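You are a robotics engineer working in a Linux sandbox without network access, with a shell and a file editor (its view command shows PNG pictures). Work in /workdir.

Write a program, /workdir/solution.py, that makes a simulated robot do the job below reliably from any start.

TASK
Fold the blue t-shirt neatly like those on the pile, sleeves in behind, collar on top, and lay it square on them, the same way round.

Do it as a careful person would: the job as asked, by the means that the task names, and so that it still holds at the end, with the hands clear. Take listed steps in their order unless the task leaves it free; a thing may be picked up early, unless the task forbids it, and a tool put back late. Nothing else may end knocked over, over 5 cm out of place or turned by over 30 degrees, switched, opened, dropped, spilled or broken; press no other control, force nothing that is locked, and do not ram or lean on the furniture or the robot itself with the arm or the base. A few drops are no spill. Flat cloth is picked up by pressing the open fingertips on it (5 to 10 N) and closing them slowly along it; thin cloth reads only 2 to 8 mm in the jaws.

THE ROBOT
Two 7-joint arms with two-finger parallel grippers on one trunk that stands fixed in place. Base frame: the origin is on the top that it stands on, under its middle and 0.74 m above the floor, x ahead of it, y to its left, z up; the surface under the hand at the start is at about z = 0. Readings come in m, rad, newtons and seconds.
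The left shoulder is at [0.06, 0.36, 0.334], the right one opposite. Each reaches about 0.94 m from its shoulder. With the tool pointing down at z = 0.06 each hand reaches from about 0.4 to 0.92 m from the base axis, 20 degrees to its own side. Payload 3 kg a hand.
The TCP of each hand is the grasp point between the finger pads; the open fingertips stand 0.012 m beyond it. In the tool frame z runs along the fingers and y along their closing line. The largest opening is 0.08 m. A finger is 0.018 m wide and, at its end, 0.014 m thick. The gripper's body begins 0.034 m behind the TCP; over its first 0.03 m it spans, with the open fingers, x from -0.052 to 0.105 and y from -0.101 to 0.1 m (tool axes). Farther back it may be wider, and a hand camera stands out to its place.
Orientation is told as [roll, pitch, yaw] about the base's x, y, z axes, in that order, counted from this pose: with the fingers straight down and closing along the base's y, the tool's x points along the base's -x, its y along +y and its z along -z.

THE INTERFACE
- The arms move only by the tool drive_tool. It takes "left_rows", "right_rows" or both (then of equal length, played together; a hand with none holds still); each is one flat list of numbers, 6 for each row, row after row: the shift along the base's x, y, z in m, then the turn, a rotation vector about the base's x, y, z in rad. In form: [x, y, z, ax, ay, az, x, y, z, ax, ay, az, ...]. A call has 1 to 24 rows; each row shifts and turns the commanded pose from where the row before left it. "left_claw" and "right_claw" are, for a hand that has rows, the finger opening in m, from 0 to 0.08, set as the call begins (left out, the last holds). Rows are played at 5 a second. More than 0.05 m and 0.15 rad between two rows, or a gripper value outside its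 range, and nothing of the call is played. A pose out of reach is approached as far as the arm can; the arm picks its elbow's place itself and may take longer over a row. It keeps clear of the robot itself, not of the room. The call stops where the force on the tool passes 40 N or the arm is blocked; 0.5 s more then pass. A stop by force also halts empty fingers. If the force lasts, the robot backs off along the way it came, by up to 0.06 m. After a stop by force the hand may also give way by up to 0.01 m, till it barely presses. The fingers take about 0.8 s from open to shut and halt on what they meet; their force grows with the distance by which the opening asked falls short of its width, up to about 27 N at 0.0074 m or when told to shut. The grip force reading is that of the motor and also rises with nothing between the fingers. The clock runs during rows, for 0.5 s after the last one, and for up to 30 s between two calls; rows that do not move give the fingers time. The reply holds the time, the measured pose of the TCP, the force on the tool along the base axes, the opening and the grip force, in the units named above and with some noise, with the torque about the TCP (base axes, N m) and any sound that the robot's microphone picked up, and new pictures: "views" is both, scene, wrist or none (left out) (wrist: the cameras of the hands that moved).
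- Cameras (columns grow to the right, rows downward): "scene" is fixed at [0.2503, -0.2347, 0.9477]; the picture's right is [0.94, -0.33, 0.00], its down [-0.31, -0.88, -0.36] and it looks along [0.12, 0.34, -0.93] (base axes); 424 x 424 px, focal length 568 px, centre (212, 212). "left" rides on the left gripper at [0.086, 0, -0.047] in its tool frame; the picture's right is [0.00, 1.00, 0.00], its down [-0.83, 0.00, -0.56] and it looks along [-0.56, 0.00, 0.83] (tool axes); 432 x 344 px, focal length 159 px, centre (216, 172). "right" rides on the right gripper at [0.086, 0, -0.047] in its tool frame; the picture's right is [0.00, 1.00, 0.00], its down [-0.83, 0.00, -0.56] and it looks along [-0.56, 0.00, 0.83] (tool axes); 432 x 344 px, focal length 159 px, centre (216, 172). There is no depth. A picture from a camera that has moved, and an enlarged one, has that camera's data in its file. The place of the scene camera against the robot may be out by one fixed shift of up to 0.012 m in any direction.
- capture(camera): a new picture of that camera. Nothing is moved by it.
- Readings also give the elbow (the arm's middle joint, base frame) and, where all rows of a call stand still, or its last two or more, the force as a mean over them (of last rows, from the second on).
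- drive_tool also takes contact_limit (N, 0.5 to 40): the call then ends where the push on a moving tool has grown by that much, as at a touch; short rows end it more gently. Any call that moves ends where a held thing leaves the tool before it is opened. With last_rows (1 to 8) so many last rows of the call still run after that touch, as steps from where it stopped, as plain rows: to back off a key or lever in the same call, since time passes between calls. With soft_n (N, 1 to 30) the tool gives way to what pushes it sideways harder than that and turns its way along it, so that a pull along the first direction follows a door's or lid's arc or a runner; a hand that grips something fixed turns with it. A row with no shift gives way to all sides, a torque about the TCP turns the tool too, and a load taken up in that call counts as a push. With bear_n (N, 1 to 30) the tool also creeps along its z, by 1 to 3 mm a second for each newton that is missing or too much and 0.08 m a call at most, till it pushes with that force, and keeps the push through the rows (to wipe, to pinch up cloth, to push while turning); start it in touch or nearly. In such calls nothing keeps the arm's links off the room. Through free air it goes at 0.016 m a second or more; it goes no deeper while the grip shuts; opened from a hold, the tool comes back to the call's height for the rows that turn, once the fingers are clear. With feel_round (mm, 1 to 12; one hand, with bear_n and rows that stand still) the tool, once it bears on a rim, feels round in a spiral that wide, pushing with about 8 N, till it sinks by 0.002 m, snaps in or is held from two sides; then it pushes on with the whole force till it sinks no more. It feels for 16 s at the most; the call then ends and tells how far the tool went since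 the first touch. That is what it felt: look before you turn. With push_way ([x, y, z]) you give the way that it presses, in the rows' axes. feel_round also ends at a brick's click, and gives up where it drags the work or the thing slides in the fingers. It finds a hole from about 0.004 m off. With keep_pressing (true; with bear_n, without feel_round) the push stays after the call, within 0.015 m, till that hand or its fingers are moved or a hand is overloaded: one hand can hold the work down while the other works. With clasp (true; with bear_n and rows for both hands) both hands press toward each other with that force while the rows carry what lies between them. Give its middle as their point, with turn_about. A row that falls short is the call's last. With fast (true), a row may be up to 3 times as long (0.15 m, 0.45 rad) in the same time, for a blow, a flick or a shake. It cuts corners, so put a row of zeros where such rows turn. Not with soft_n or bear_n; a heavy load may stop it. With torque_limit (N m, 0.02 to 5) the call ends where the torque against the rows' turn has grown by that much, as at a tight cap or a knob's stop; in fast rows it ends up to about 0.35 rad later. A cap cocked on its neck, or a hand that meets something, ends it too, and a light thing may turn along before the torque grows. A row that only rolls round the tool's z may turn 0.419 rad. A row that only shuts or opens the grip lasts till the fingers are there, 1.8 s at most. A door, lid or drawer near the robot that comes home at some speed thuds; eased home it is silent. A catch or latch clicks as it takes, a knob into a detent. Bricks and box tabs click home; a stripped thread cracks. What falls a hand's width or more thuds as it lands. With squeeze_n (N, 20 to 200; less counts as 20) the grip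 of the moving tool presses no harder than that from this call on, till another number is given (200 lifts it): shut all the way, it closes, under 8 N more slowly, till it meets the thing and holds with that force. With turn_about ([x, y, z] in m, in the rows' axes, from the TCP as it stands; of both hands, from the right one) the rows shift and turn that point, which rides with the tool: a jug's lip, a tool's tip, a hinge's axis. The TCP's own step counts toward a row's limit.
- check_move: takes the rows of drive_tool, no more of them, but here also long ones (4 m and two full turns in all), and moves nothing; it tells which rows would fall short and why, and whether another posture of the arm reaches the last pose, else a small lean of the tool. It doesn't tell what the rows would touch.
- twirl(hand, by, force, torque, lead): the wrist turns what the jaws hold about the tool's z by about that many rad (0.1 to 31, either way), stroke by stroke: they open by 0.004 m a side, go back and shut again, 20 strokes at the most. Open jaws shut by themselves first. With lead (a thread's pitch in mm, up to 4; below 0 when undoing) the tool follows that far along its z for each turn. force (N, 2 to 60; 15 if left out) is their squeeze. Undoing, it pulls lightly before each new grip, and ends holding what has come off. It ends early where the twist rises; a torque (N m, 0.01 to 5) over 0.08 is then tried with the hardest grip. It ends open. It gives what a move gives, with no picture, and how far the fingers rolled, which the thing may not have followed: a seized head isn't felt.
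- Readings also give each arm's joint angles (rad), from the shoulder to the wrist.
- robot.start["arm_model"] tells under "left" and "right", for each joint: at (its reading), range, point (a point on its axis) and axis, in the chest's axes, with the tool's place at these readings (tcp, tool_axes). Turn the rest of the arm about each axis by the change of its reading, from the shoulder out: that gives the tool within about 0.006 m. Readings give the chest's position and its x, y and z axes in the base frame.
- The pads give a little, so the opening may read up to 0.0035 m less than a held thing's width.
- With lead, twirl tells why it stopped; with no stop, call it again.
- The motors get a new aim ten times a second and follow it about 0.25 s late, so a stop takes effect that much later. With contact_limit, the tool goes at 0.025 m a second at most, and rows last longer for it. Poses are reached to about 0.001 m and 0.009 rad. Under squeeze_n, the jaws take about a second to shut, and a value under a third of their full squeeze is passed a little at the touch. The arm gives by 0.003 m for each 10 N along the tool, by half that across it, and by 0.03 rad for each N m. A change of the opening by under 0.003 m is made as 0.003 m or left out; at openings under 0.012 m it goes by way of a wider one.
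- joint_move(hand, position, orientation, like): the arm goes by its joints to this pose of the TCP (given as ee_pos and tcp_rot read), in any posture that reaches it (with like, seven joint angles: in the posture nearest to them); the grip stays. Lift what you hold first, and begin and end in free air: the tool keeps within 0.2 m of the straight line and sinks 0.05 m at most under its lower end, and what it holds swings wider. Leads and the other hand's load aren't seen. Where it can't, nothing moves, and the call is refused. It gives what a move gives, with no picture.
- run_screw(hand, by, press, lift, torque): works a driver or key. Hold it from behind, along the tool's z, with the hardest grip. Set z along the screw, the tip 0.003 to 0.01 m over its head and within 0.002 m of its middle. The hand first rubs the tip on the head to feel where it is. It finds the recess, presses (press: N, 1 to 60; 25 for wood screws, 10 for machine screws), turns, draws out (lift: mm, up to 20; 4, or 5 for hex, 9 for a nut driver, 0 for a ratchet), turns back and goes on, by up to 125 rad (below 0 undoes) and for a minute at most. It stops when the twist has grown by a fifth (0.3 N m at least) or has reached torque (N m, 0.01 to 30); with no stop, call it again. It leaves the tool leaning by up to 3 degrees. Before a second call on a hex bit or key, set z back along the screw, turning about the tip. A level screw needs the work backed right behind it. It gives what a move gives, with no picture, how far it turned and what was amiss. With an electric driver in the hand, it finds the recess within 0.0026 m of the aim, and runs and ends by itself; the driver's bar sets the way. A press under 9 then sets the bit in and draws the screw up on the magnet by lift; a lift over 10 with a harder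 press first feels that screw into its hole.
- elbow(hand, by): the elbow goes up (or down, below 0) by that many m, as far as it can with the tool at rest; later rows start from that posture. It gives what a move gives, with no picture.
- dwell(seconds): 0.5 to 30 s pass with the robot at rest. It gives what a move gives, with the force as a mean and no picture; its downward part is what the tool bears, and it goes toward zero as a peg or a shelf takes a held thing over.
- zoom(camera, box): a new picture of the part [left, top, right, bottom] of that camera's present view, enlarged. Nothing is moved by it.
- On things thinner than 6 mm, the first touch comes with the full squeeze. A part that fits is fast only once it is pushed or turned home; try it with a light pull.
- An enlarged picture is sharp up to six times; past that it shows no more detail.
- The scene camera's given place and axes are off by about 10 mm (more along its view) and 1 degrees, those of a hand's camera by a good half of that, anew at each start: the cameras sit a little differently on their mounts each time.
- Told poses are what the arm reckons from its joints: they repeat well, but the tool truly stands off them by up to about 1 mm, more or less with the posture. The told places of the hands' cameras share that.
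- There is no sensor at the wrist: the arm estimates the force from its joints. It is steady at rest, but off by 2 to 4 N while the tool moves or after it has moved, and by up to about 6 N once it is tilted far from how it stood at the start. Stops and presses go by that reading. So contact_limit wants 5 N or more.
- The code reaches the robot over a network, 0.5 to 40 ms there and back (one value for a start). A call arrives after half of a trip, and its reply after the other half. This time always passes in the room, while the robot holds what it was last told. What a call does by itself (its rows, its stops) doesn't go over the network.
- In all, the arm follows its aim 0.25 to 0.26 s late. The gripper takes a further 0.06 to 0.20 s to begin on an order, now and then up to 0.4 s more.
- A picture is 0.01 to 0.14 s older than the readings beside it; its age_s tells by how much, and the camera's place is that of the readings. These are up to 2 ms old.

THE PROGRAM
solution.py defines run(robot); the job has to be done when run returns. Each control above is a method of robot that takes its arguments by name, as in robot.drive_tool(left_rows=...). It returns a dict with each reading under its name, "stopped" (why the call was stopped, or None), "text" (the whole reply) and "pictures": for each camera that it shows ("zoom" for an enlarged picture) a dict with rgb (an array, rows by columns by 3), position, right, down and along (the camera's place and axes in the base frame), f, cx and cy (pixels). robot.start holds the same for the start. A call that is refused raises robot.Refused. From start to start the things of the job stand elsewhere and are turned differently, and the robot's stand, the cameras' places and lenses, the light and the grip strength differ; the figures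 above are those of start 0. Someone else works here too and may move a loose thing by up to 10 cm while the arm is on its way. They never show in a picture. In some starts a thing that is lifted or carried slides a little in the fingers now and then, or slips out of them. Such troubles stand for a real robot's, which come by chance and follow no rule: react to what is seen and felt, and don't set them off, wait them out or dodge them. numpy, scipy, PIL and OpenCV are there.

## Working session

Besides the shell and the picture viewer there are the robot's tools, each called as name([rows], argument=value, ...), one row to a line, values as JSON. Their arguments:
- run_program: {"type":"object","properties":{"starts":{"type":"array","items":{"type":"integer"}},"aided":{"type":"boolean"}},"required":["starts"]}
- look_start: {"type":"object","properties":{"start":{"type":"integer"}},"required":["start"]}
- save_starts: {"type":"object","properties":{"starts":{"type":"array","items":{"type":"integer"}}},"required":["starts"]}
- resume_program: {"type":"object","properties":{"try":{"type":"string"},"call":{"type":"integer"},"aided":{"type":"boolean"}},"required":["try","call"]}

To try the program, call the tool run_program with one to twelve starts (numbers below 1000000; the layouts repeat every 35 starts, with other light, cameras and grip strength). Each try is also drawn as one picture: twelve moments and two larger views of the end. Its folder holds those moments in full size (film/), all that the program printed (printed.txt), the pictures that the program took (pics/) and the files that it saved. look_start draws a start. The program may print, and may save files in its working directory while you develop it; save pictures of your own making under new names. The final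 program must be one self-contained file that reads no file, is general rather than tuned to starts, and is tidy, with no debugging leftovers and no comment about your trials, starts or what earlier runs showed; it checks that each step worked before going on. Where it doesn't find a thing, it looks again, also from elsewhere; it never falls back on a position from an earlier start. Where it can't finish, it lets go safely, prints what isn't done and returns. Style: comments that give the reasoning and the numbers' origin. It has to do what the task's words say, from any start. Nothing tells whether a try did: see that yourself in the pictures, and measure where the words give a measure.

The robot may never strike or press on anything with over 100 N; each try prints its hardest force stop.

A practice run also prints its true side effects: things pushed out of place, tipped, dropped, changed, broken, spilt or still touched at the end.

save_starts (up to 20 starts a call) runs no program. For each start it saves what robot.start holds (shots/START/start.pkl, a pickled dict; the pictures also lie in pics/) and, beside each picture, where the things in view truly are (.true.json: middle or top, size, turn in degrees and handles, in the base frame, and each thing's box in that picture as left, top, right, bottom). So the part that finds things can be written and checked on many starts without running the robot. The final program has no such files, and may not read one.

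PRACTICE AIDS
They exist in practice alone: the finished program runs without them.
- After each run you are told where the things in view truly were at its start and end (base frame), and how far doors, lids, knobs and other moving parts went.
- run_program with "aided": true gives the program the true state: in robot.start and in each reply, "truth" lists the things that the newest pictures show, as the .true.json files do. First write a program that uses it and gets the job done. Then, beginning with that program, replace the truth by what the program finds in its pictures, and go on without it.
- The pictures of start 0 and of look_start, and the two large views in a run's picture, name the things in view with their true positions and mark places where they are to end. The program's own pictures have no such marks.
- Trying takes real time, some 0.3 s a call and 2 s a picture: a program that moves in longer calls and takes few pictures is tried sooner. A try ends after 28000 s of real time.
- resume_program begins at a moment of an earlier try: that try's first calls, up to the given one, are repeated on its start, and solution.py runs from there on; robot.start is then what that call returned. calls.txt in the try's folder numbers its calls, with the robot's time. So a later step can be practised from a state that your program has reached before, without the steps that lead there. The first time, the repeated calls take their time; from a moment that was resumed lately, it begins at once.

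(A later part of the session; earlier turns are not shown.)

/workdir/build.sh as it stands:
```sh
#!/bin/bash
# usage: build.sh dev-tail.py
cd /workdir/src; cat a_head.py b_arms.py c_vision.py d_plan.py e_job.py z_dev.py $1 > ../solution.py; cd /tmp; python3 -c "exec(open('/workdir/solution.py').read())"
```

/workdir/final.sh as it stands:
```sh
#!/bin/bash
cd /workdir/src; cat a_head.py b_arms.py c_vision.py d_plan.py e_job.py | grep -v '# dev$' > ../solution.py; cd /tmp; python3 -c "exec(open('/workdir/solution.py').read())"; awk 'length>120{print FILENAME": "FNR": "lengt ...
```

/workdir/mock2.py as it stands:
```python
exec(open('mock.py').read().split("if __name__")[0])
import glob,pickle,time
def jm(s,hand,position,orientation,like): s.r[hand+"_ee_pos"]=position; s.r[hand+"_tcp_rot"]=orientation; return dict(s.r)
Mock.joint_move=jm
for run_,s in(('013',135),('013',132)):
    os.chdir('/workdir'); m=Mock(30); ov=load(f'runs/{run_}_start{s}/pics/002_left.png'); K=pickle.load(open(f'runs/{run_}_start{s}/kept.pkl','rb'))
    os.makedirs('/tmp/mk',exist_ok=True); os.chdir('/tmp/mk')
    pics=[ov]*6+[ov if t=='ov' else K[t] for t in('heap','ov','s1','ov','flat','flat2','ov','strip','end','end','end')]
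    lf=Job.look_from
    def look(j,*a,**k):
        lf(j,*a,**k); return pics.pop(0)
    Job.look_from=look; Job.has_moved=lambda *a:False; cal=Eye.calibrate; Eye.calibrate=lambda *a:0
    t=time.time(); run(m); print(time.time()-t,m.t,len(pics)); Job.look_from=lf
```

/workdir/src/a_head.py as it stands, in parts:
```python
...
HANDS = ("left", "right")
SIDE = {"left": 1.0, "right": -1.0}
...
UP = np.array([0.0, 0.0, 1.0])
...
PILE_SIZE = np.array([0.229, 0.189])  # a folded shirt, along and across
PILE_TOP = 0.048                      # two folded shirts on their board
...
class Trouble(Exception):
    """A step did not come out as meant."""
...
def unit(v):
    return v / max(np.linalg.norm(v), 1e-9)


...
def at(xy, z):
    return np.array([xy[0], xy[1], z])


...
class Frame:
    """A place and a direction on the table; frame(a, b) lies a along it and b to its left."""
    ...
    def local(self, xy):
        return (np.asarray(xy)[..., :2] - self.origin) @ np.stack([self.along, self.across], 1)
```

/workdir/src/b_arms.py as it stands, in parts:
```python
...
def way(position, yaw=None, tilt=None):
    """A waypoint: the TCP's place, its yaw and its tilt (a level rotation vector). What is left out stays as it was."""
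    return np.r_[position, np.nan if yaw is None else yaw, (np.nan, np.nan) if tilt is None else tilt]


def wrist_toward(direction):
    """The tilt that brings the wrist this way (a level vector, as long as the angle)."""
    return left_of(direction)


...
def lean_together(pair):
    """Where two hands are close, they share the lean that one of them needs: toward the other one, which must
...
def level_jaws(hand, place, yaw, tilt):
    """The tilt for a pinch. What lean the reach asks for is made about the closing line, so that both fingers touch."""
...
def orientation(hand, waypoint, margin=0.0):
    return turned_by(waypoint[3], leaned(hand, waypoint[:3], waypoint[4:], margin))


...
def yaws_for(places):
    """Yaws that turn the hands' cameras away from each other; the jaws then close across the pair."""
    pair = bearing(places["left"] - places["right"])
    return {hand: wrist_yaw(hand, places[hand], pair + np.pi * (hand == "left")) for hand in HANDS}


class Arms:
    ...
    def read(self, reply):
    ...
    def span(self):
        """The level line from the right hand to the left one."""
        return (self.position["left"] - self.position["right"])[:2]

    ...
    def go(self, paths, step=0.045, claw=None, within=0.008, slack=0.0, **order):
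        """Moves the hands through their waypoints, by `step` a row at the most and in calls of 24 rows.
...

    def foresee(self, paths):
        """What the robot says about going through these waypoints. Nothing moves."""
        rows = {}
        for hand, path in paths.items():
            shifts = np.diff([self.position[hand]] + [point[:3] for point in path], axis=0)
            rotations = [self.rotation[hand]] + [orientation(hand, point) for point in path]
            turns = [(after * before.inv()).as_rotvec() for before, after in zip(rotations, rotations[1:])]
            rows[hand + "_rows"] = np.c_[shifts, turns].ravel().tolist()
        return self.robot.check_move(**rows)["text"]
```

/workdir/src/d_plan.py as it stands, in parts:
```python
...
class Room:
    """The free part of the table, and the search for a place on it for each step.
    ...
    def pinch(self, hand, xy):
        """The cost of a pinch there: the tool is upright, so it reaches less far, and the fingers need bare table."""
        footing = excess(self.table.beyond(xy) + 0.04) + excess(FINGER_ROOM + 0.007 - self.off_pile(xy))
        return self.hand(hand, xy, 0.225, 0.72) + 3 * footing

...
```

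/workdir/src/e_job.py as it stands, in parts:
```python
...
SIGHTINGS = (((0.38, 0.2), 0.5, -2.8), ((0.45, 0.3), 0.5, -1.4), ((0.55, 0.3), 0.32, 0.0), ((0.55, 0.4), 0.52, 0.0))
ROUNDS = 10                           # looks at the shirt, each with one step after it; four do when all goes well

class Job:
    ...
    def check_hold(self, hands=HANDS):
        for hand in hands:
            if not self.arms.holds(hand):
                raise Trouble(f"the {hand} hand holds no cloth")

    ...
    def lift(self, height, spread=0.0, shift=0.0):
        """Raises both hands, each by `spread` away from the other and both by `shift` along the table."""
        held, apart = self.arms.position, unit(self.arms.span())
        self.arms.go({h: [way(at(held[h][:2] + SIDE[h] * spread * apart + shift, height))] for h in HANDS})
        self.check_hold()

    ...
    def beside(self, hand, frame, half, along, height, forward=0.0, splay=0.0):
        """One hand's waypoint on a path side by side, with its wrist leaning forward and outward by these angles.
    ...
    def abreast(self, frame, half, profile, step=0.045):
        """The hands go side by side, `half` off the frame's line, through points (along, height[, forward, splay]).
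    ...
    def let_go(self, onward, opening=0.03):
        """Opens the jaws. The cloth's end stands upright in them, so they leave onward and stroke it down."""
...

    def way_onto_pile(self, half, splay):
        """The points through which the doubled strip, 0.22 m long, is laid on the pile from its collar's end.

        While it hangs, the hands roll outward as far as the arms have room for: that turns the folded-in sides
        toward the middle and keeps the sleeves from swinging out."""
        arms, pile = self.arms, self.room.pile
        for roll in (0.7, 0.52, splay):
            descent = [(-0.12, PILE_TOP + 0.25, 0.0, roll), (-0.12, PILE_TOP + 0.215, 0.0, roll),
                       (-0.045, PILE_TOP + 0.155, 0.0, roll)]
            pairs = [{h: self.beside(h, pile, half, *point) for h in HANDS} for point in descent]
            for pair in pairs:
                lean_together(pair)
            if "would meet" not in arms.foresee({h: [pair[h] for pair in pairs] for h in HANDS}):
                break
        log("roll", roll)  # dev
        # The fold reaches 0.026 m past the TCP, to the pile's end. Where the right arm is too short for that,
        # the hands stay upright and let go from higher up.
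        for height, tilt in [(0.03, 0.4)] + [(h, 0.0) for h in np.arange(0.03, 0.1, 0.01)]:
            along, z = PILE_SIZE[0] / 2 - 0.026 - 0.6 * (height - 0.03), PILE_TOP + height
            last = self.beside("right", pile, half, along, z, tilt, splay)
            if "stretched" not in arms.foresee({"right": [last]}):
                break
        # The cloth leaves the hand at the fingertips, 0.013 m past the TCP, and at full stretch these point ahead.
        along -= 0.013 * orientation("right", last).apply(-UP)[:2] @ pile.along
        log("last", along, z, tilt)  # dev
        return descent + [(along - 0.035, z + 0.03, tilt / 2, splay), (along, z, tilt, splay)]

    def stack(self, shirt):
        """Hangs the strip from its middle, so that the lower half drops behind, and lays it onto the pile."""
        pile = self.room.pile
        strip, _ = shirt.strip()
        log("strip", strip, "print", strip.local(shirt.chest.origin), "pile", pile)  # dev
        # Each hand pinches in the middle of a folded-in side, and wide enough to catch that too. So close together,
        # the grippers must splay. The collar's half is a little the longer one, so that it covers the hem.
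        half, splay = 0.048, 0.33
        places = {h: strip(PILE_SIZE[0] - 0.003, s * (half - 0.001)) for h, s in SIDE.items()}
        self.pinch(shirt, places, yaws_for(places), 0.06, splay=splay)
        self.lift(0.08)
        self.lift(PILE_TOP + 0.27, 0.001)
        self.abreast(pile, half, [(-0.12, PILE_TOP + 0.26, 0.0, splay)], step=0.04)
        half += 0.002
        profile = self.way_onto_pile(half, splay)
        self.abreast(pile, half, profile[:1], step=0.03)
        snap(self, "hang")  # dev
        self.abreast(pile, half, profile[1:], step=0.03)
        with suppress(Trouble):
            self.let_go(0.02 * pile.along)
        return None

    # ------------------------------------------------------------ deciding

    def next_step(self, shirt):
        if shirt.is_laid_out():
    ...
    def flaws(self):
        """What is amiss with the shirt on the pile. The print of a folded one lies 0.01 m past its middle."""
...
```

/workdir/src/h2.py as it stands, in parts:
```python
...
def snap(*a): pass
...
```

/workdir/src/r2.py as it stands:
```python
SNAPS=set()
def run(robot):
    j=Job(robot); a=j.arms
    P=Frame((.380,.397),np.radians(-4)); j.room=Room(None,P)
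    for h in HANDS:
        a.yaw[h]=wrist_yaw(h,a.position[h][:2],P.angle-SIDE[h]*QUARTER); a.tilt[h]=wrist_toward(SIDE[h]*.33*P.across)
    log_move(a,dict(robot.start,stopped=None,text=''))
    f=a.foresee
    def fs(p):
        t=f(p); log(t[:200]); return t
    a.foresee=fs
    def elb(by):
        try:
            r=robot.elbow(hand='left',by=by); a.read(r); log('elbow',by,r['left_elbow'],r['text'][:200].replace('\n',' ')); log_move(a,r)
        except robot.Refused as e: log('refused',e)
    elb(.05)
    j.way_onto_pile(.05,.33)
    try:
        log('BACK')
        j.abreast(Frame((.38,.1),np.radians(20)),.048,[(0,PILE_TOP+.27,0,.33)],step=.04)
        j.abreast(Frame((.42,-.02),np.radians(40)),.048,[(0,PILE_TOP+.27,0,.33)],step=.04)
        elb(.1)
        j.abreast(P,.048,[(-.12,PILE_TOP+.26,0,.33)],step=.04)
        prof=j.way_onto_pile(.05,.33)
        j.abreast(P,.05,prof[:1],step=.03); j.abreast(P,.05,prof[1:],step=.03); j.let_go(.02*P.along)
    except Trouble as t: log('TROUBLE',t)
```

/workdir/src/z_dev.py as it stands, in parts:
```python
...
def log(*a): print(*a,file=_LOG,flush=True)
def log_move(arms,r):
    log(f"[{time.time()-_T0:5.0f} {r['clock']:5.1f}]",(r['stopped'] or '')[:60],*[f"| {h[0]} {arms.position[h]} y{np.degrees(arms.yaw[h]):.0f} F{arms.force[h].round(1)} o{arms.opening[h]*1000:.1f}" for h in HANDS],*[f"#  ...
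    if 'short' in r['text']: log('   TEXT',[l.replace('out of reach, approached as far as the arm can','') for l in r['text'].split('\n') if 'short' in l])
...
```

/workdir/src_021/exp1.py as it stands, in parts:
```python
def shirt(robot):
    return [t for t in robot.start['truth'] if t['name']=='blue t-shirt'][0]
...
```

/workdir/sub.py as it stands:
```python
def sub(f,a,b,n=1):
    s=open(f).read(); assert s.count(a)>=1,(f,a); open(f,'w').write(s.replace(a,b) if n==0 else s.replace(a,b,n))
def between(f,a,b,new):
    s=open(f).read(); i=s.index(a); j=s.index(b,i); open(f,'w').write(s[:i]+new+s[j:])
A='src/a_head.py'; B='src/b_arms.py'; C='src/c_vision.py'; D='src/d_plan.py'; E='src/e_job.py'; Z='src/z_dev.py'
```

resume_program(try="022_start2114", call=103)

```text
start 2114: the program ran to its end; ended at 173 s after 9 calls; force stops 0; side effects: tee is still touched; picture: runs/025_start2114/film.png
truly, at the start (base frame, m): blue t-shirt middle [0.27, -0.035, 0.035], its own corners (two of the hem, then the upper outer ends) [[0.345, -0.04, 0.002], [0.276, -0.041, 0.001], [0.22, 0.059, 0.001], [0.325, -0.12, 0.001]], the middle of its top edge [0.181, -0.009, 0.002], 21% lying open; folded blue t-shirt middle [0.384, 0.397, 0.037], turned 86.0 degrees; folded blue t-shirt middle [0.374, 0.409, 0.016], turned 84.0 degrees; t-shirt board middle [0.377, 0.401, 0.003], turned 85.0 degrees
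truly, at the end (base frame, m): blue t-shirt middle [0.27, 0.353, 0.21], its own corners (two of the hem, then the upper outer ends) [[0.288, 0.32, 0.111], [0.265, 0.398, 0.107], [0.284, 0.35, 0.161], [0.242, 0.367, 0.144]], the middle of its top edge [0.244, 0.358, 0.108], 10% lying open; folded blue t-shirt middle [0.384, 0.397, 0.037], turned 86.0 degrees; folded blue t-shirt middle [0.374, 0.409, 0.016], turned 84.0 degrees; t-shirt board middle [0.377, 0.401, 0.003], turned 85.0 degrees
```

```bash
cd /workdir; cut -c1-300 runs/025*/log.txt
```

```text
[    7 163.5]  | l [0.262 0.455 0.309] y-94 F[ 0.9 -1.2 -0.9] o6.3 | r [0.256 0.356 0.308] y86 F[-1.2  0.8  0.6] o5.3 # [ 2.1  0.5 -2.8  2.6  0.3  1.8 -2.5] s-0.08 # [ 0.9  0.5  0.4  1.6  0.4  0.8 -0.6] s-0.06
elbow 0.05 [0.043, 0.2621, 0.6449] clock: 164.3 left_ee_pos: [0.2626, 0.4544, 0.3084] left_tcp_rot: [-0.464, -0.653, -1.478] left_ft_force: [1.3, 0.0, -2.3] left_ft_torque: [0.12, 0.22, 0.13] left_opening: 0.0063 left_grip_force: 13.9 
[   13 164.3]  | l [0.263 0.454 0.308] y-94 F[ 1.3  0.  -2.3] o6.3 | r [0.256 0.355 0.308] y86 F[-1.4  0.7  1.3] o5.3 # [ 2.1  0.5 -2.8  2.6  0.3  1.8 -2.5] s-0.08 # [ 0.9  0.5  0.4  1.6  0.4  0.8 -0.6] s-0.06
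left hand would fall short: row 1 (row 1: the arm would meet the other arm; short by 0.007 m and 0.244 rad; another posture of the arm reaches the last pose)
right hand would fall short: row 1 (row 1:
left hand would fall short: row 1 (row 1: the arm would meet the other arm; short by 0.006 m and 0.157 rad; another posture of the arm reaches the last pose)
right hand would fall short: row 1 (row 1:
left hand would fall short: row 2 (row 2: the arm would meet the other arm; short by 0.025 m and 0.017 rad; another posture of the arm reaches the last pose)
right hand would fall short: row 1 (row 1:
roll 0.33
every row is in reach
last 0.09216429764531452 0.078 0.4
BACK
[   42 167.0]  | l [0.363 0.145 0.318] y-70 F[ 2.3  1.4 -1.6] o6.3 | r [0.397 0.055 0.318] y110 F[-0.2  0.3  1.3] o5.1 # [ 2.6  1.1 -2.2  2.7  1.1  1.4 -1.5] s-0.27 # [ 0.5 -0.1  0.3  2.3  0.4  0.9 -1.4] s0.00
[   60 168.6]  | l [0.39  0.016 0.318] y-50 F[ 1.5  0.8 -2.5] o6.3 | r [ 0.451 -0.057  0.318] y130 F[-1.9  0.5  0.2] o5.1 # [ 2.6  1.1 -2.   2.5  1.2  1.2 -0.9] s-0.28 # [ 0.4 -0.1  0.1  2.2  0.4  1.1 -1.9] s-0.00
elbow 0.1 [-0.0811, 0.2371, 0.602] clock: 169.9 left_ee_pos: [0.39, 0.0168, 0.3184] left_tcp_rot: [0.002, -0.33, -0.865] left_ft_force: [1.2, 1.1, -2.7] left_ft_torque: [-0.05, 0.11, -0.15] left_opening: 0.0063 left_grip_force: 14.2 le
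[   72 169.9]  | l [0.39  0.017 0.318] y-50 F[ 1.2  1.1 -2.7] o6.3 | r [ 0.451 -0.057  0.318] y130 F[-1.5  1.   0.7] o5.1 # [ 2.8  0.7 -2.1  2.5  0.9  0.9 -0.7] s-0.19 # [ 0.4 -0.1  0.1  2.2  0.4  1.1 -1.9] s-0.00
[  103 172.8] stopped in row 12 (left hand): the arm was blocked (arm near | l [0.277 0.403 0.31 ] y-89 F[ 1.4  0.4 -0.4] o6.3 | r [0.278 0.311 0.309] y91 F[-0.3  0.7  0.9] o5.1 # [ 2.1  0.8 -2.6  2.7  0.5  1.8 -2.4] s-0.16 # [ 0.9  0.4  0.3  1.6  0.3  1.  -0.6] s-0.05
   TEXT ['left hand : row 12 (row 12: the arm would meet the other arm; short by 0.014 m and 0.035 rad)', 'right hand : row 12 (row 12: the arm would meet the other arm; short by 0.021 m and 0.07 rad)']
TROUBLE stopped in row 12 (left hand): the arm was blocked (arm near the other arm); the commanded pose is now the measured one
```

```bash
cd /workdir; python3 - <<'EOF'
s=open('src/r2.py').read()
i=s.index("    elb(.05)"); j=s.index("        j.abreast(P,.048")
s=s[:i]+'''    try:
        log('BACK')
        j.abreast(Frame((.55,-.1),np.radians(20)),.048,[(0,PILE_TOP+.24,0,.33)],step=.04)
        elb(.3)
'''+s[j:]
open('src/r2.py','w').write(s)
EOF
./build.sh r2.py
```

```text
(no output)
```

resume_program(try="022_start2114", call=103)

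```text
start 2114: the program ran to its end; ended at 187 s after 11 calls; force stops 0; side effects: none; picture: runs/026_start2114/film.png
truly, at the start (base frame, m): blue t-shirt middle [0.27, -0.035, 0.035], its own corners (two of the hem, then the upper outer ends) [[0.345, -0.04, 0.002], [0.276, -0.041, 0.001], [0.22, 0.059, 0.001], [0.325, -0.12, 0.001]], the middle of its top edge [0.181, -0.009, 0.002], 21% lying open; folded blue t-shirt middle [0.384, 0.397, 0.037], turned 86.0 degrees; folded blue t-shirt middle [0.374, 0.409, 0.016], turned 84.0 degrees; t-shirt board middle [0.377, 0.401, 0.003], turned 85.0 degrees
truly, at the end (base frame, m): blue t-shirt middle [0.388, 0.395, 0.064], its own corners (two of the hem, then the upper outer ends) [[0.298, 0.378, 0.056], [0.306, 0.433, 0.06], [0.35, 0.401, 0.063], [0.326, 0.423, 0.077]], the middle of its top edge [0.29, 0.406, 0.049], 27% lying open; folded blue t-shirt middle [0.384, 0.397, 0.037], turned 86.0 degrees; folded blue t-shirt middle [0.374, 0.409, 0.016], turned 84.0 degrees; t-shirt board middle [0.377, 0.401, 0.003], turned 85.0 degrees
```

```bash
cd /workdir; cut -c1-300 runs/026*/log.txt
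```

```text
[    6 163.5]  | l [0.262 0.455 0.309] y-94 F[ 0.9 -1.2 -0.9] o6.3 | r [0.256 0.356 0.308] y86 F[-1.2  0.8  0.6] o5.3 # [ 2.1  0.5 -2.8  2.6  0.3  1.8 -2.5] s-0.08 # [ 0.9  0.5  0.4  1.6  0.4  0.8 -0.6] s-0.06
BACK
[   26 166.1]  | l [0.42  0.155 0.296] y-81 F[  5.6 -14.   -2.6] o6.3 | r [0.447 0.046 0.296] y101 F[-4.6 14.7  1. ] o5.1 # [ 2.4  1.  -2.1  2.6  1.2  1.4 -1.8] s-0.25 # [ 0.6  0.   0.2  2.2  0.4  0.8 -1.3] s-0.01
   TEXT ['left hand : row 10 (row 10: the arm would meet the other arm; short by 0.027 m and 0.017 rad)']
[   45 168.6]  | l [ 0.532 -0.051  0.288] y-70 F[ 3.7 -2.7 -2.2] o6.3 | r [ 0.569 -0.15   0.288] y110 F[-2.8  4.5  0.4] o5.1 # [ 1.8  0.4 -1.2  2.   0.8  0.8 -1.1] s-0.11 # [ 0.3  0.1 -0.   2.1  0.4  1.  -1.8] s-0.01
elbow 0.3 [0.1551, 0.268, 0.633] clock: 170.7 left_ee_pos: [0.532, -0.0518, 0.2875] left_tcp_rot: [0.002, -0.326, -1.223] left_ft_force: [3.4, -2.6, -2.3] left_ft_torque: [-0.05, 0.28, -0.09] left_opening: 0.0063 left_grip_force: 14.
[   61 170.7]  | l [ 0.532 -0.052  0.287] y-70 F[ 3.4 -2.6 -2.3] o6.3 | r [ 0.569 -0.15   0.287] y110 F[-2.8  4.   0. ] o5.1 # [ 0.9  0.2 -0.2  2.1  0.3  0.7 -0.8] s-0.01 # [ 0.3  0.1 -0.   2.1  0.4  1.  -1.8] s-0.01
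[   93 174.5]  | l [0.263 0.455 0.309] y-94 F[ 1.1 -0.6 -1.1] o6.3 | r [0.256 0.358 0.309] y86 F[-1.4  0.   1. ] o5.1 # [ 0.2 -1.  -0.8  2.7 -0.2  1.6 -1.7] s0.20 # [ 1.   0.5  0.3  1.6  0.2  0.8 -0.3] s-0.04
every row is in reach
roll 0.7
every row is in reach
last 0.09216429764531452 0.078 0.4
[  103 175.7]  | l [0.265 0.455 0.299] y-94 F[ 1.9  0.5 -3.1] o6.3 | r [0.258 0.356 0.298] y86 F[0.  2.1 1.5] o5.1 # [ 0.2 -1.1 -1.   2.8 -0.2  1.5 -1.9] s0.21 # [ 1.   0.4  0.3  1.9  0.2  0.2 -0.5] s-0.03
[  136 179.0]  | l [0.476 0.44  0.077] y-94 F[0.6 0.4 0.3] o6.3 | r [0.468 0.34  0.078] y86 F[-0.7  1.4  2. ] o5.1 # [ 1.8 -0.6 -2.1  2.4 -0.4  0.9 -1.6] s0.16 # [ 0.7  1.1  0.4  1.2  0.3  0.7 -0.8] s-0.07
[  176 184.5]  | l [0.475 0.441 0.077] y-94 F[1.4 0.3 0.1] o30.2 | r [0.468 0.341 0.078] y86 F[-0.6  0.8  1.8] o30.2 # [ 1.8 -0.6 -2.1  2.4 -0.4  0.9 -1.6] s0.16 # [ 0.7  1.1  0.4  1.2  0.3  0.7 -0.8] s-0.07
[  183 185.3]  | l [0.495 0.439 0.085] y-94 F[ 1.8 -0.4 -1.4] o30.2 | r [0.488 0.339 0.086] y86 F[ 0.  -0.4  2.8] o30.2 # [ 1.8 -0.6 -2.1  2.3 -0.4  0.9 -1.6] s0.17 # [ 0.7  1.1  0.4  1.1  0.3  0.7 -0.9] s-0.07
[  187 186.8]  | l [0.501 0.519 0.25 ] y-94 F[-0.2 -0.4 -1.3] o30.2 | r [0.483 0.259 0.251] y86 F[-0.6  0.8  1.5] o30.2 # [ 1.6 -0.4 -1.9  2.  -0.2  1.5 -1.8] s0.11 # [ 0.6  0.8  0.4  1.3  0.3  1.1 -0.7] s-0.07
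```

```bash
cd /workdir; cp -r src src_022; cat > e_tmp.py <<'EOF'
from sub import *
sub(B,'''    def foresee(self, paths):''','''    def raise_elbow(self, hand, by):
        with suppress(self.robot.Refused):
            self.read(self.robot.elbow(hand=hand, by=by))

    def foresee(self, paths):''')
sub(E,'''        self.arms.go({h: [way(at(held[h][:2] + SIDE[h] * spread * apart + shift, height))] for h in HANDS})
''','''        raised = {h: [way(at(held[h][:2] + SIDE[h] * spread * apart + shift, height))] for h in HANDS}
        self.arms.go(raised, slack=0.03)
''')
between(E,'    def way_onto_pile(','        # The fold reaches','''    def descent(self, half, splay):
        """Carries the doubled strip, 0.22 m long, to the collar's end of the pile. Returns the first points down.

        While it hangs, the hands roll outward as far as the arms have room for: that turns the folded-in sides
        toward the middle and keeps the sleeves from swinging out."""
        pile = self.room.pile
        self.abreast(pile, half - 0.002, [(-0.12, PILE_TOP + 0.26, 0.0, splay)], step=0.04)
        for roll in (0.7, 0.52, splay):
            profile = [(-0.12, PILE_TOP + 0.25, 0.0, roll), (-0.12, PILE_TOP + 0.215, 0.0, roll),
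                       (-0.045, PILE_TOP + 0.155, 0.0, roll)]
            pairs = [{h: self.beside(h, pile, half, *point) for h in HANDS} for point in profile]
            for pair in pairs:
                lean_together(pair)
            if "would meet" not in self.arms.foresee({h: [pair[h] for pair in pairs] for h in HANDS}):
                log("roll", roll)  # dev
                return profile
        raise Trouble("the arms are in each other's way over the pile")

    def landing(self, half, splay):
        """The last points of the way onto the pile."""
        arms, pile = self.arms, self.room.pile
''')
sub(E,"return descent + [(along - 0.035","return [(along - 0.035")
between(E,'''        self.lift(0.08)
        self.lift(PILE_TOP + 0.27''','''        self.abreast(pile, half, profile[:1]''','''        self.lift(0.08)
        # The left hand is to pass close by its own shoulder. An elbow that leans inward then stays there,
        # in the right arm's way; it can be raised out of that only while the arm reaches well out.
        self.arms.raise_elbow("left", 0.05)
        self.lift(PILE_TOP + 0.27, 0.001)
        half += 0.002
        try:
            profile = self.descent(half, splay)
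        except Trouble:
            log("TROUBLE detour")  # dev
            self.abreast(Frame((0.55, -0.1), 0.35), half - 0.002, [(0.0, PILE_TOP + 0.24, 0.0, splay)], step=0.04)
            self.arms.raise_elbow("left", 0.3)
            profile = self.descent(half, splay)
        profile += self.landing(half, splay)
''')
EOF
python3 e_tmp.py; sed -n '/def descent/,/deciding/p' src/e_job.py
```

```text
    def descent(self, half, splay):
        """Carries the doubled strip, 0.22 m long, to the collar's end of the pile. Returns the first points down.

        While it hangs, the hands roll outward as far as the arms have room for: that turns the folded-in sides
        toward the middle and keeps the sleeves from swinging out."""
        pile = self.room.pile
        self.abreast(pile, half - 0.002, [(-0.12, PILE_TOP + 0.26, 0.0, splay)], step=0.04)
        for roll in (0.7, 0.52, splay):
            profile = [(-0.12, PILE_TOP + 0.25, 0.0, roll), (-0.12, PILE_TOP + 0.215, 0.0, roll),
                       (-0.045, PILE_TOP + 0.155, 0.0, roll)]
            pairs = [{h: self.beside(h, pile, half, *point) for h in HANDS} for point in profile]
            for pair in pairs:
                lean_together(pair)
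            if "would meet" not in self.arms.foresee({h: [pair[h] for pair in pairs] for h in HANDS}):
                log("roll", roll)  # dev
                return profile
        raise Trouble("the arms are in each other's way over the pile")

    def landing(self, half, splay):
        """The last points of the way onto the pile."""
        arms, pile = self.arms, self.room.pile
        # The fold reaches 0.026 m past the TCP, to the pile's end. Where the right arm is too short for that,
        # the hands stay upright and let go from higher up.
        for height, tilt in [(0.03, 0.4)] + [(h, 0.0) for h in np.arange(0.03, 0.1, 0.01)]:
            along, z = PILE_SIZE[0] / 2 - 0.026 - 0.6 * (height - 0.03), PILE_TOP + height
            last = self.beside("right", pile, half, along, z, tilt, splay)
            if "stretched" not in arms.foresee({"right": [last]}):
                break
        # The cloth leaves the hand at the fingertips, 0.013 m past the TCP, and at full stretch these point ahead.
        along -= 0.013 * orientation("right", last).apply(-UP)[:2] @ pile.along
        log("last", along, z, tilt)  # dev
        return [(along - 0.035, z + 0.03, tilt / 2, splay), (along, z, tilt, splay)]

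    def stack(self, shirt):
        """Hangs the strip from its middle, so that the lower half drops behind, and lays it onto the pile."""
        pile = self.room.pile
        strip, _ = shirt.strip()
        log("strip", strip, "print", strip.local(shirt.chest.origin), "pile", pile)  # dev
        # Each hand pinches in the middle of a folded-in side, and wide enough to catch that too. So close together,
        # the grippers must splay. The collar's half is a little the longer one, so that it covers the hem.
        half, splay = 0.048, 0.33
        places = {h: strip(PILE_SIZE[0] - 0.003, s * (half - 0.001)) for h, s in SIDE.items()}
        self.pinch(shirt, places, yaws_for(places), 0.06, splay=splay)
        self.lift(0.08)
        # The left hand is to pass close by its own shoulder. An elbow that leans inward then stays there,
        # in the right arm's way; it can be raised out of that only while the arm reaches well out.
        self.arms.raise_elbow("left", 0.05)
        self.lift(PILE_TOP + 0.27, 0.001)
        half += 0.002
        try:
            profile = self.descent(half, splay)
        except Trouble:
            log("TROUBLE detour")  # dev
            self.abreast(Frame((0.55, -0.1), 0.35), half - 0.002, [(0.0, PILE_TOP + 0.24, 0.0, splay)], step=0.04)
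            self.arms.raise_elbow("left", 0.3)
            profile = self.descent(half, splay)
        profile += self.landing(half, splay)
        self.abreast(pile, half, profile[:1], step=0.03)
        snap(self, "hang")  # dev
        self.abreast(pile, half, profile[1:], step=0.03)
        with suppress(Trouble):
            self.let_go(0.02 * pile.along)
        return None

    # ------------------------------------------------------------ deciding
```

```bash
cd /workdir; cat > e_tmp.py <<'EOF'
from sub import *
between(E,'    def descent(','    # ------------------------------------------------------------ deciding','''    def carry_to_pile(self, half):
        """Carries the doubled strip, 0.22 m long, to the collar's end of the pile. Tells how far outward the hands
        have room to roll on the way down, or None where the arms are in each other's way."""
        pile = self.room.pile
        with suppress(Trouble):
            self.abreast(pile, half, [(-0.12, PILE_TOP + 0.26, 0.0, SPLAY)], step=0.04)
            for roll in (0.7, 0.52, SPLAY):
                pairs = [{h: self.beside(h, pile, half, a, z, 0.0, roll) for h in HANDS} for a, z in DESCENT]
                for pair in pairs:
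                    lean_together(pair)
                if "would meet" not in self.arms.foresee({h: [pair[h] for pair in pairs] for h in HANDS}):
                    return roll
        self.check_hold()
        return None

    def landing(self, half):
        """The last points of the way onto the pile.

        The fold reaches 0.026 m past the TCP, to the pile's end. Where the right arm is too short for that,
        the hands stay upright and let go from higher up."""
        pile = self.room.pile
        for height, tilt in [(0.03, 0.4)] + [(h, 0.0) for h in np.arange(0.03, 0.1, 0.01)]:
            along, z = PILE_SIZE[0] / 2 - 0.026 - 0.6 * (height - 0.03), PILE_TOP + height
            last = self.beside("right", pile, half, along, z, tilt, SPLAY)
            if "stretched" not in self.arms.foresee({"right": [last]}):
                break
        # The cloth leaves the hand at the fingertips, 0.013 m past the TCP, and at full stretch these point ahead.
        along -= 0.013 * orientation("right", last).apply(-UP)[:2] @ pile.along
        log("last", along, z, tilt)  # dev
        return [(along - 0.035, z + 0.03, tilt / 2, SPLAY), (along, z, tilt, SPLAY)]

    def stack(self, shirt):
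        """Hangs the strip from its middle, so that the lower half drops behind, and lays it onto the pile."""
        pile = self.room.pile
        strip, _ = shirt.strip()
        log("strip", strip, "print", strip.local(shirt.chest.origin), "pile", pile)  # dev
        # Each hand pinches in the middle of a folded-in side, and wide enough to catch that too.
        # The collar's half is a little the longer one, so that it covers the hem.
        half = 0.048
        places = {h: strip(PILE_SIZE[0] - 0.003, s * (half - 0.001)) for h, s in SIDE.items()}
        self.pinch(shirt, places, yaws_for(places), 0.06, splay=SPLAY)
        self.lift(0.08)
        # The left hand is to pass close by its own shoulder. An elbow that leans inward then stays there,
        # in the right arm's way, and it can be raised again only while the arm reaches well out.
        self.arms.raise_elbow("left", 0.05)
        self.lift(PILE_TOP + 0.27, 0.001)
        roll = self.carry_to_pile(half)
        if roll is None:
            log("TROUBLE detour")  # dev
            self.abreast(Frame((0.55, -0.1), 0.35), half, [(0.0, PILE_TOP + 0.24, 0.0, SPLAY)], step=0.04)
            self.arms.raise_elbow("left", 0.3)
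            roll = self.carry_to_pile(half) or SPLAY
        log("roll", roll)  # dev
        # Rolling outward turns the folded-in sides toward the middle and keeps the sleeves from swinging out.
        # It also brings the fingertips closer together, which the hands make up for.
        half += 0.002
        profile = [(along, z, 0.0, roll) for along, z in DESCENT] + self.landing(half)
        self.abreast(pile, half, profile[:1], step=0.03)
        snap(self, "hang")  # dev
        self.abreast(pile, half, profile[1:], step=0.03)
        with suppress(Trouble):
            self.let_go(0.02 * pile.along)
        return None

''')
sub(E,'''ROUNDS = 10 ''','''# The hands' way down over the pile (along it, height): the collar touches its near end, then the cloth is laid on.
DESCENT = ((-0.12, PILE_TOP + 0.25), (-0.12, PILE_TOP + 0.215), (-0.045, PILE_TOP + 0.155))
SPLAY = 0.33                          # hands 0.1 m apart lean this far from each other, or their bodies would touch
ROUNDS = 10 ''')
EOF
python3 e_tmp.py; ./final.sh; python3 mock2.py | grep -v "^\["; cat > src/r3.py <<'EOF'
SNAPS=set()
def run(robot):
    j=Job(robot); a=j.arms
    P=Frame((.380,.397),np.radians(-4)); j.room=Room(None,P)
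    places={h:a.position[h][:2] for h in HANDS}; yaws=yaws_for(places); out=unit(a.span())
    for h in HANDS:
        a.yaw[h]=yaws[h]; a.tilt[h]=level_jaws(h,places[h],yaws[h],wrist_toward(SIDE[h]*.33*out))
    log_move(a,dict(robot.start,stopped=None,text=''))
    j.pinch=lambda *a,**k:None
    class S: chest=P; strip=staticmethod(lambda:(P,0))
    j.stack(S); log(j.flaws())
EOF
./build.sh r3.py; sed -n 97,100p runs/022_start2114/calls.txt
```

```text
97 149.3 s drive_tool
98 154.8 s drive_tool
99 155.7 s drive_tool
100 159.1 s drive_tool
Traceback (most recent call last):
  File "/workdir/mock2.py", line 13, in <module>
    t=time.time(); run(m); print(time.time()-t,m.t,len(pics)); Job.look_from=lf
                   ~~~^^^
  File "<string>", line 1175, in run
  File "<string>", line 1159, in do
  File "<string>", line 1110, in stack
  File "<string>", line 293, in raise_elbow
AttributeError: 'Mock' object has no attribute 'elbow'
```

```bash
cd /workdir; grep -n "def check_move" mock*.py; sed -i 's/^\(\s*\)def check_move/\1def elbow(s,**k): return s.drive_tool(left_rows=[0]*6)\n\1def check_move/' mock.py; ./final.sh; python3 mock2.py | grep -v "^\["; ./build.sh r3.py
```

```text
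mock.py:19:    def check_move(s,**k): return {'text':'ok'}
The shirt lies folded on the pile.
4.230336904525757 87.20000000000007 2
Not done: it sticks out over the pile by 0.033 m; it lies off the pile's middle; it lies askew
4.147048234939575 87.00000000000006 2
```

resume_program(try="022_start2114", call=98)

```text
start 2114: the program crashed; ended at 183 s after 15 calls; force stops 0; side effects: none; picture: runs/027_start2114/film.png
truly, at the start (base frame, m): blue t-shirt middle [0.27, -0.035, 0.035], its own corners (two of the hem, then the upper outer ends) [[0.345, -0.04, 0.002], [0.276, -0.041, 0.001], [0.22, 0.059, 0.001], [0.325, -0.12, 0.001]], the middle of its top edge [0.181, -0.009, 0.002], 21% lying open; folded blue t-shirt middle [0.384, 0.397, 0.037], turned 86.0 degrees; folded blue t-shirt middle [0.374, 0.409, 0.016], turned 84.0 degrees; t-shirt board middle [0.377, 0.401, 0.003], turned 85.0 degrees
truly, at the end (base frame, m): folded blue t-shirt middle [0.384, 0.397, 0.037], turned 86.0 degrees; folded blue t-shirt middle [0.374, 0.409, 0.016], turned 84.0 degrees; t-shirt board middle [0.377, 0.401, 0.003], turned 85.0 degrees
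Traceback (most recent call last):
  File "solution.py", line 1255, in run
    j.stack(S); log(j.flaws())
                    ~~~~~~~^^
  File "solution.py", line 1160, in flaws
    view = self.look_at_pile(PILE_TOP + 0.012)
  File "solution.py", line 835, in look_at_pile
    picture = self.look_from(self.eye.facing(middle, 0.52), square(middle, 0.27, z))
  File "solution.py", line 777, in look_from
    return self.eye.picture(region=region)
           ~~~~~~~~~~~~~~~~^^^^^^^^^^^^^^^
  File "solution.py", line 477, in picture
    lens = robot.start["pictures"][hand]
           ~~~~~~~~~~~~~~~~~~~~~~~^^^^^^
KeyError: 'left'
```

```bash
cd /workdir; cut -c1-260 runs/027*/log.txt
```

```text
[  627 154.8]  | l [0.331 0.026 0.019] y-24 F[2.6 2.2 4.6] o6.7 | r [ 0.416 -0.013  0.018] y156 F[-1.3 -1.2  5.1] o6.1 # [ 1.5  0.5 -0.6  2.7 -0.4 -0.3  0.9] s-0.09 # [ 0.4  0.5  0.3  2.3  0.3  0.5 -2.3] s-0.06
strip (0.380, 0.397) at -4 deg print [0. 0.] pile (0.380, 0.397) at -4 deg
[  635 155.7]  | l [0.331 0.027 0.079] y-24 F[ 1.1  0.3 -2.2] o6.5 | r [ 0.415 -0.013  0.078] y155 F[-1.5 -0.6  1.6] o6.1 # [ 1.6  0.3 -0.7  2.8 -0.3 -0.2  0.9] s-0.07 # [ 0.4  0.4  0.3  2.3  0.3  0.6 -2.3] s-0.05
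[  670 159.9]  | l [0.329 0.027 0.319] y-24 F[ 2.8 -1.1 -2.5] o6.5 | r [ 0.417 -0.013  0.318] y155 F[-1.7 -0.2  0.6] o6.1 # [ 1.1 -0.5 -0.1  2.7 -0.3  0.7  0.7] s0.02 # [ 0.3 -0.   0.3  2.1  0.3  1.2 -2.2] s-0.00
[  694 162.9]  | l [0.264 0.453 0.307] y-94 F[ 3.1 -0.4 -2.3] o6.3 | r [0.257 0.357 0.308] y86 F[0.3 1.2 0.8] o5.1 # [ 0.6 -1.4 -1.1  2.7 -0.5  1.8 -1.3] s0.30 # [ 1.   0.5  0.3  1.6  0.2  0.8 -0.4] s-0.04
roll 0.7
last 0.09216429764531452 0.078 0.4
[  705 164.2]  | l [0.264 0.454 0.298] y-94 F[ 1.7 -0.8 -3. ] o6.3 | r [0.256 0.355 0.298] y86 F[0.8 3.4 2.1] o5.1 # [ 0.4 -1.4 -1.1  2.8 -0.4  1.6 -1.6] s0.28 # [ 1.   0.4  0.3  1.9  0.2  0.2 -0.4] s-0.03
[  736 167.5]  | l [0.476 0.441 0.078] y-94 F[ 0.3 -1.  -1. ] o6.3 | r [0.469 0.341 0.077] y86 F[-0.7  2.4  2.1] o5.1 # [ 1.6 -1.  -1.9  2.3 -0.9  1.2 -1.3] s0.27 # [ 0.7  1.1  0.4  1.1  0.3  0.7 -0.8] s-0.07
[  776 173.0]  | l [0.476 0.441 0.078] y-94 F[ 0.9  0.8 -1.4] o30.2 | r [0.469 0.341 0.077] y86 F[-0.5  0.7  1.7] o30.2 # [ 1.6 -1.  -1.9  2.3 -0.9  1.2 -1.3] s0.27 # [ 0.7  1.1  0.4  1.2  0.3  0.7 -0.8] s-0.07
[  782 173.8]  | l [0.495 0.44  0.086] y-94 F[ 1.4 -0.8 -1.3] o30.2 | r [0.489 0.34  0.086] y86 F[0.3 0.8 2.4] o30.2 # [ 1.6 -1.  -1.9  2.3 -0.9  1.1 -1.3] s0.27 # [ 0.7  1.1  0.4  1.1  0.3  0.7 -0.9] s-0.07
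[  786 175.2]  | l [0.5   0.519 0.251] y-94 F[1.6 0.1 0.1] o30.2 | r [0.484 0.259 0.251] y86 F[0.4 0.9 1.5] o30.2 # [ 1.5 -0.9 -1.6  2.  -0.6  1.6 -1.5] s0.23 # [ 0.6  0.8  0.4  1.3  0.3  1.1 -0.7] s-0.07
joint_move right
[  790 178.2]  | l [0.5   0.519 0.25 ] y-94 F[ 1.2 -0.7 -0.9] o30.2 | r [ 0.4  -0.55  0.38] y17 F[ 0.2 -0.5  0.9] o30.2 # [ 1.5 -0.9 -1.6  2.  -0.6  1.6 -1.5] s0.23 # [-0.4 -0.5 -0.1  2.5 -0.   1.2 -0.8] s-0.02
[  791 178.9]  | l [0.5   0.519 0.25 ] y-94 F[ 1.2 -0.7 -0.8] o30.2 | r [ 0.4   -0.55   0.381] y17 F[ 0.2 -0.1  0.9] o80.0 # [ 1.5 -0.9 -1.6  2.  -0.6  1.6 -1.5] s0.23 # [-0.4 -0.5 -0.1  2.5 -0.   1.2 -0.8] s-0.01
joint_move left
[  795 182.2]  | l [0.452 0.406 0.446] y6 F[ 0.7 -0.5  0.1] o30.2 | r [ 0.4  -0.55  0.38] y17 F[-0.3  0.1  1.3] o80.0 # [-0.1 -0.3  0.   2.   0.   1.7 -0. ] s-0.00 # [-0.4 -0.5 -0.1  2.5 -0.   1.2 -0.8] s-0.01
[  796 183.5]  | l [0.453 0.405 0.447] y6 F[ 0.3 -0.9  0.8] o79.6 | r [ 0.4  -0.55  0.38] y17 F[-0.2 -0.1  1.1] o80.0 # [-0.1 -0.3  0.   2.   0.   1.7 -0. ] s-0.00 # [-0.4 -0.5 -0.1  2.5 -0.   1.2 -0.8] s-0.01
```

```bash
cd /workdir
./final.sh; cp solution.py final_028.py
```

```text
(no output)
```

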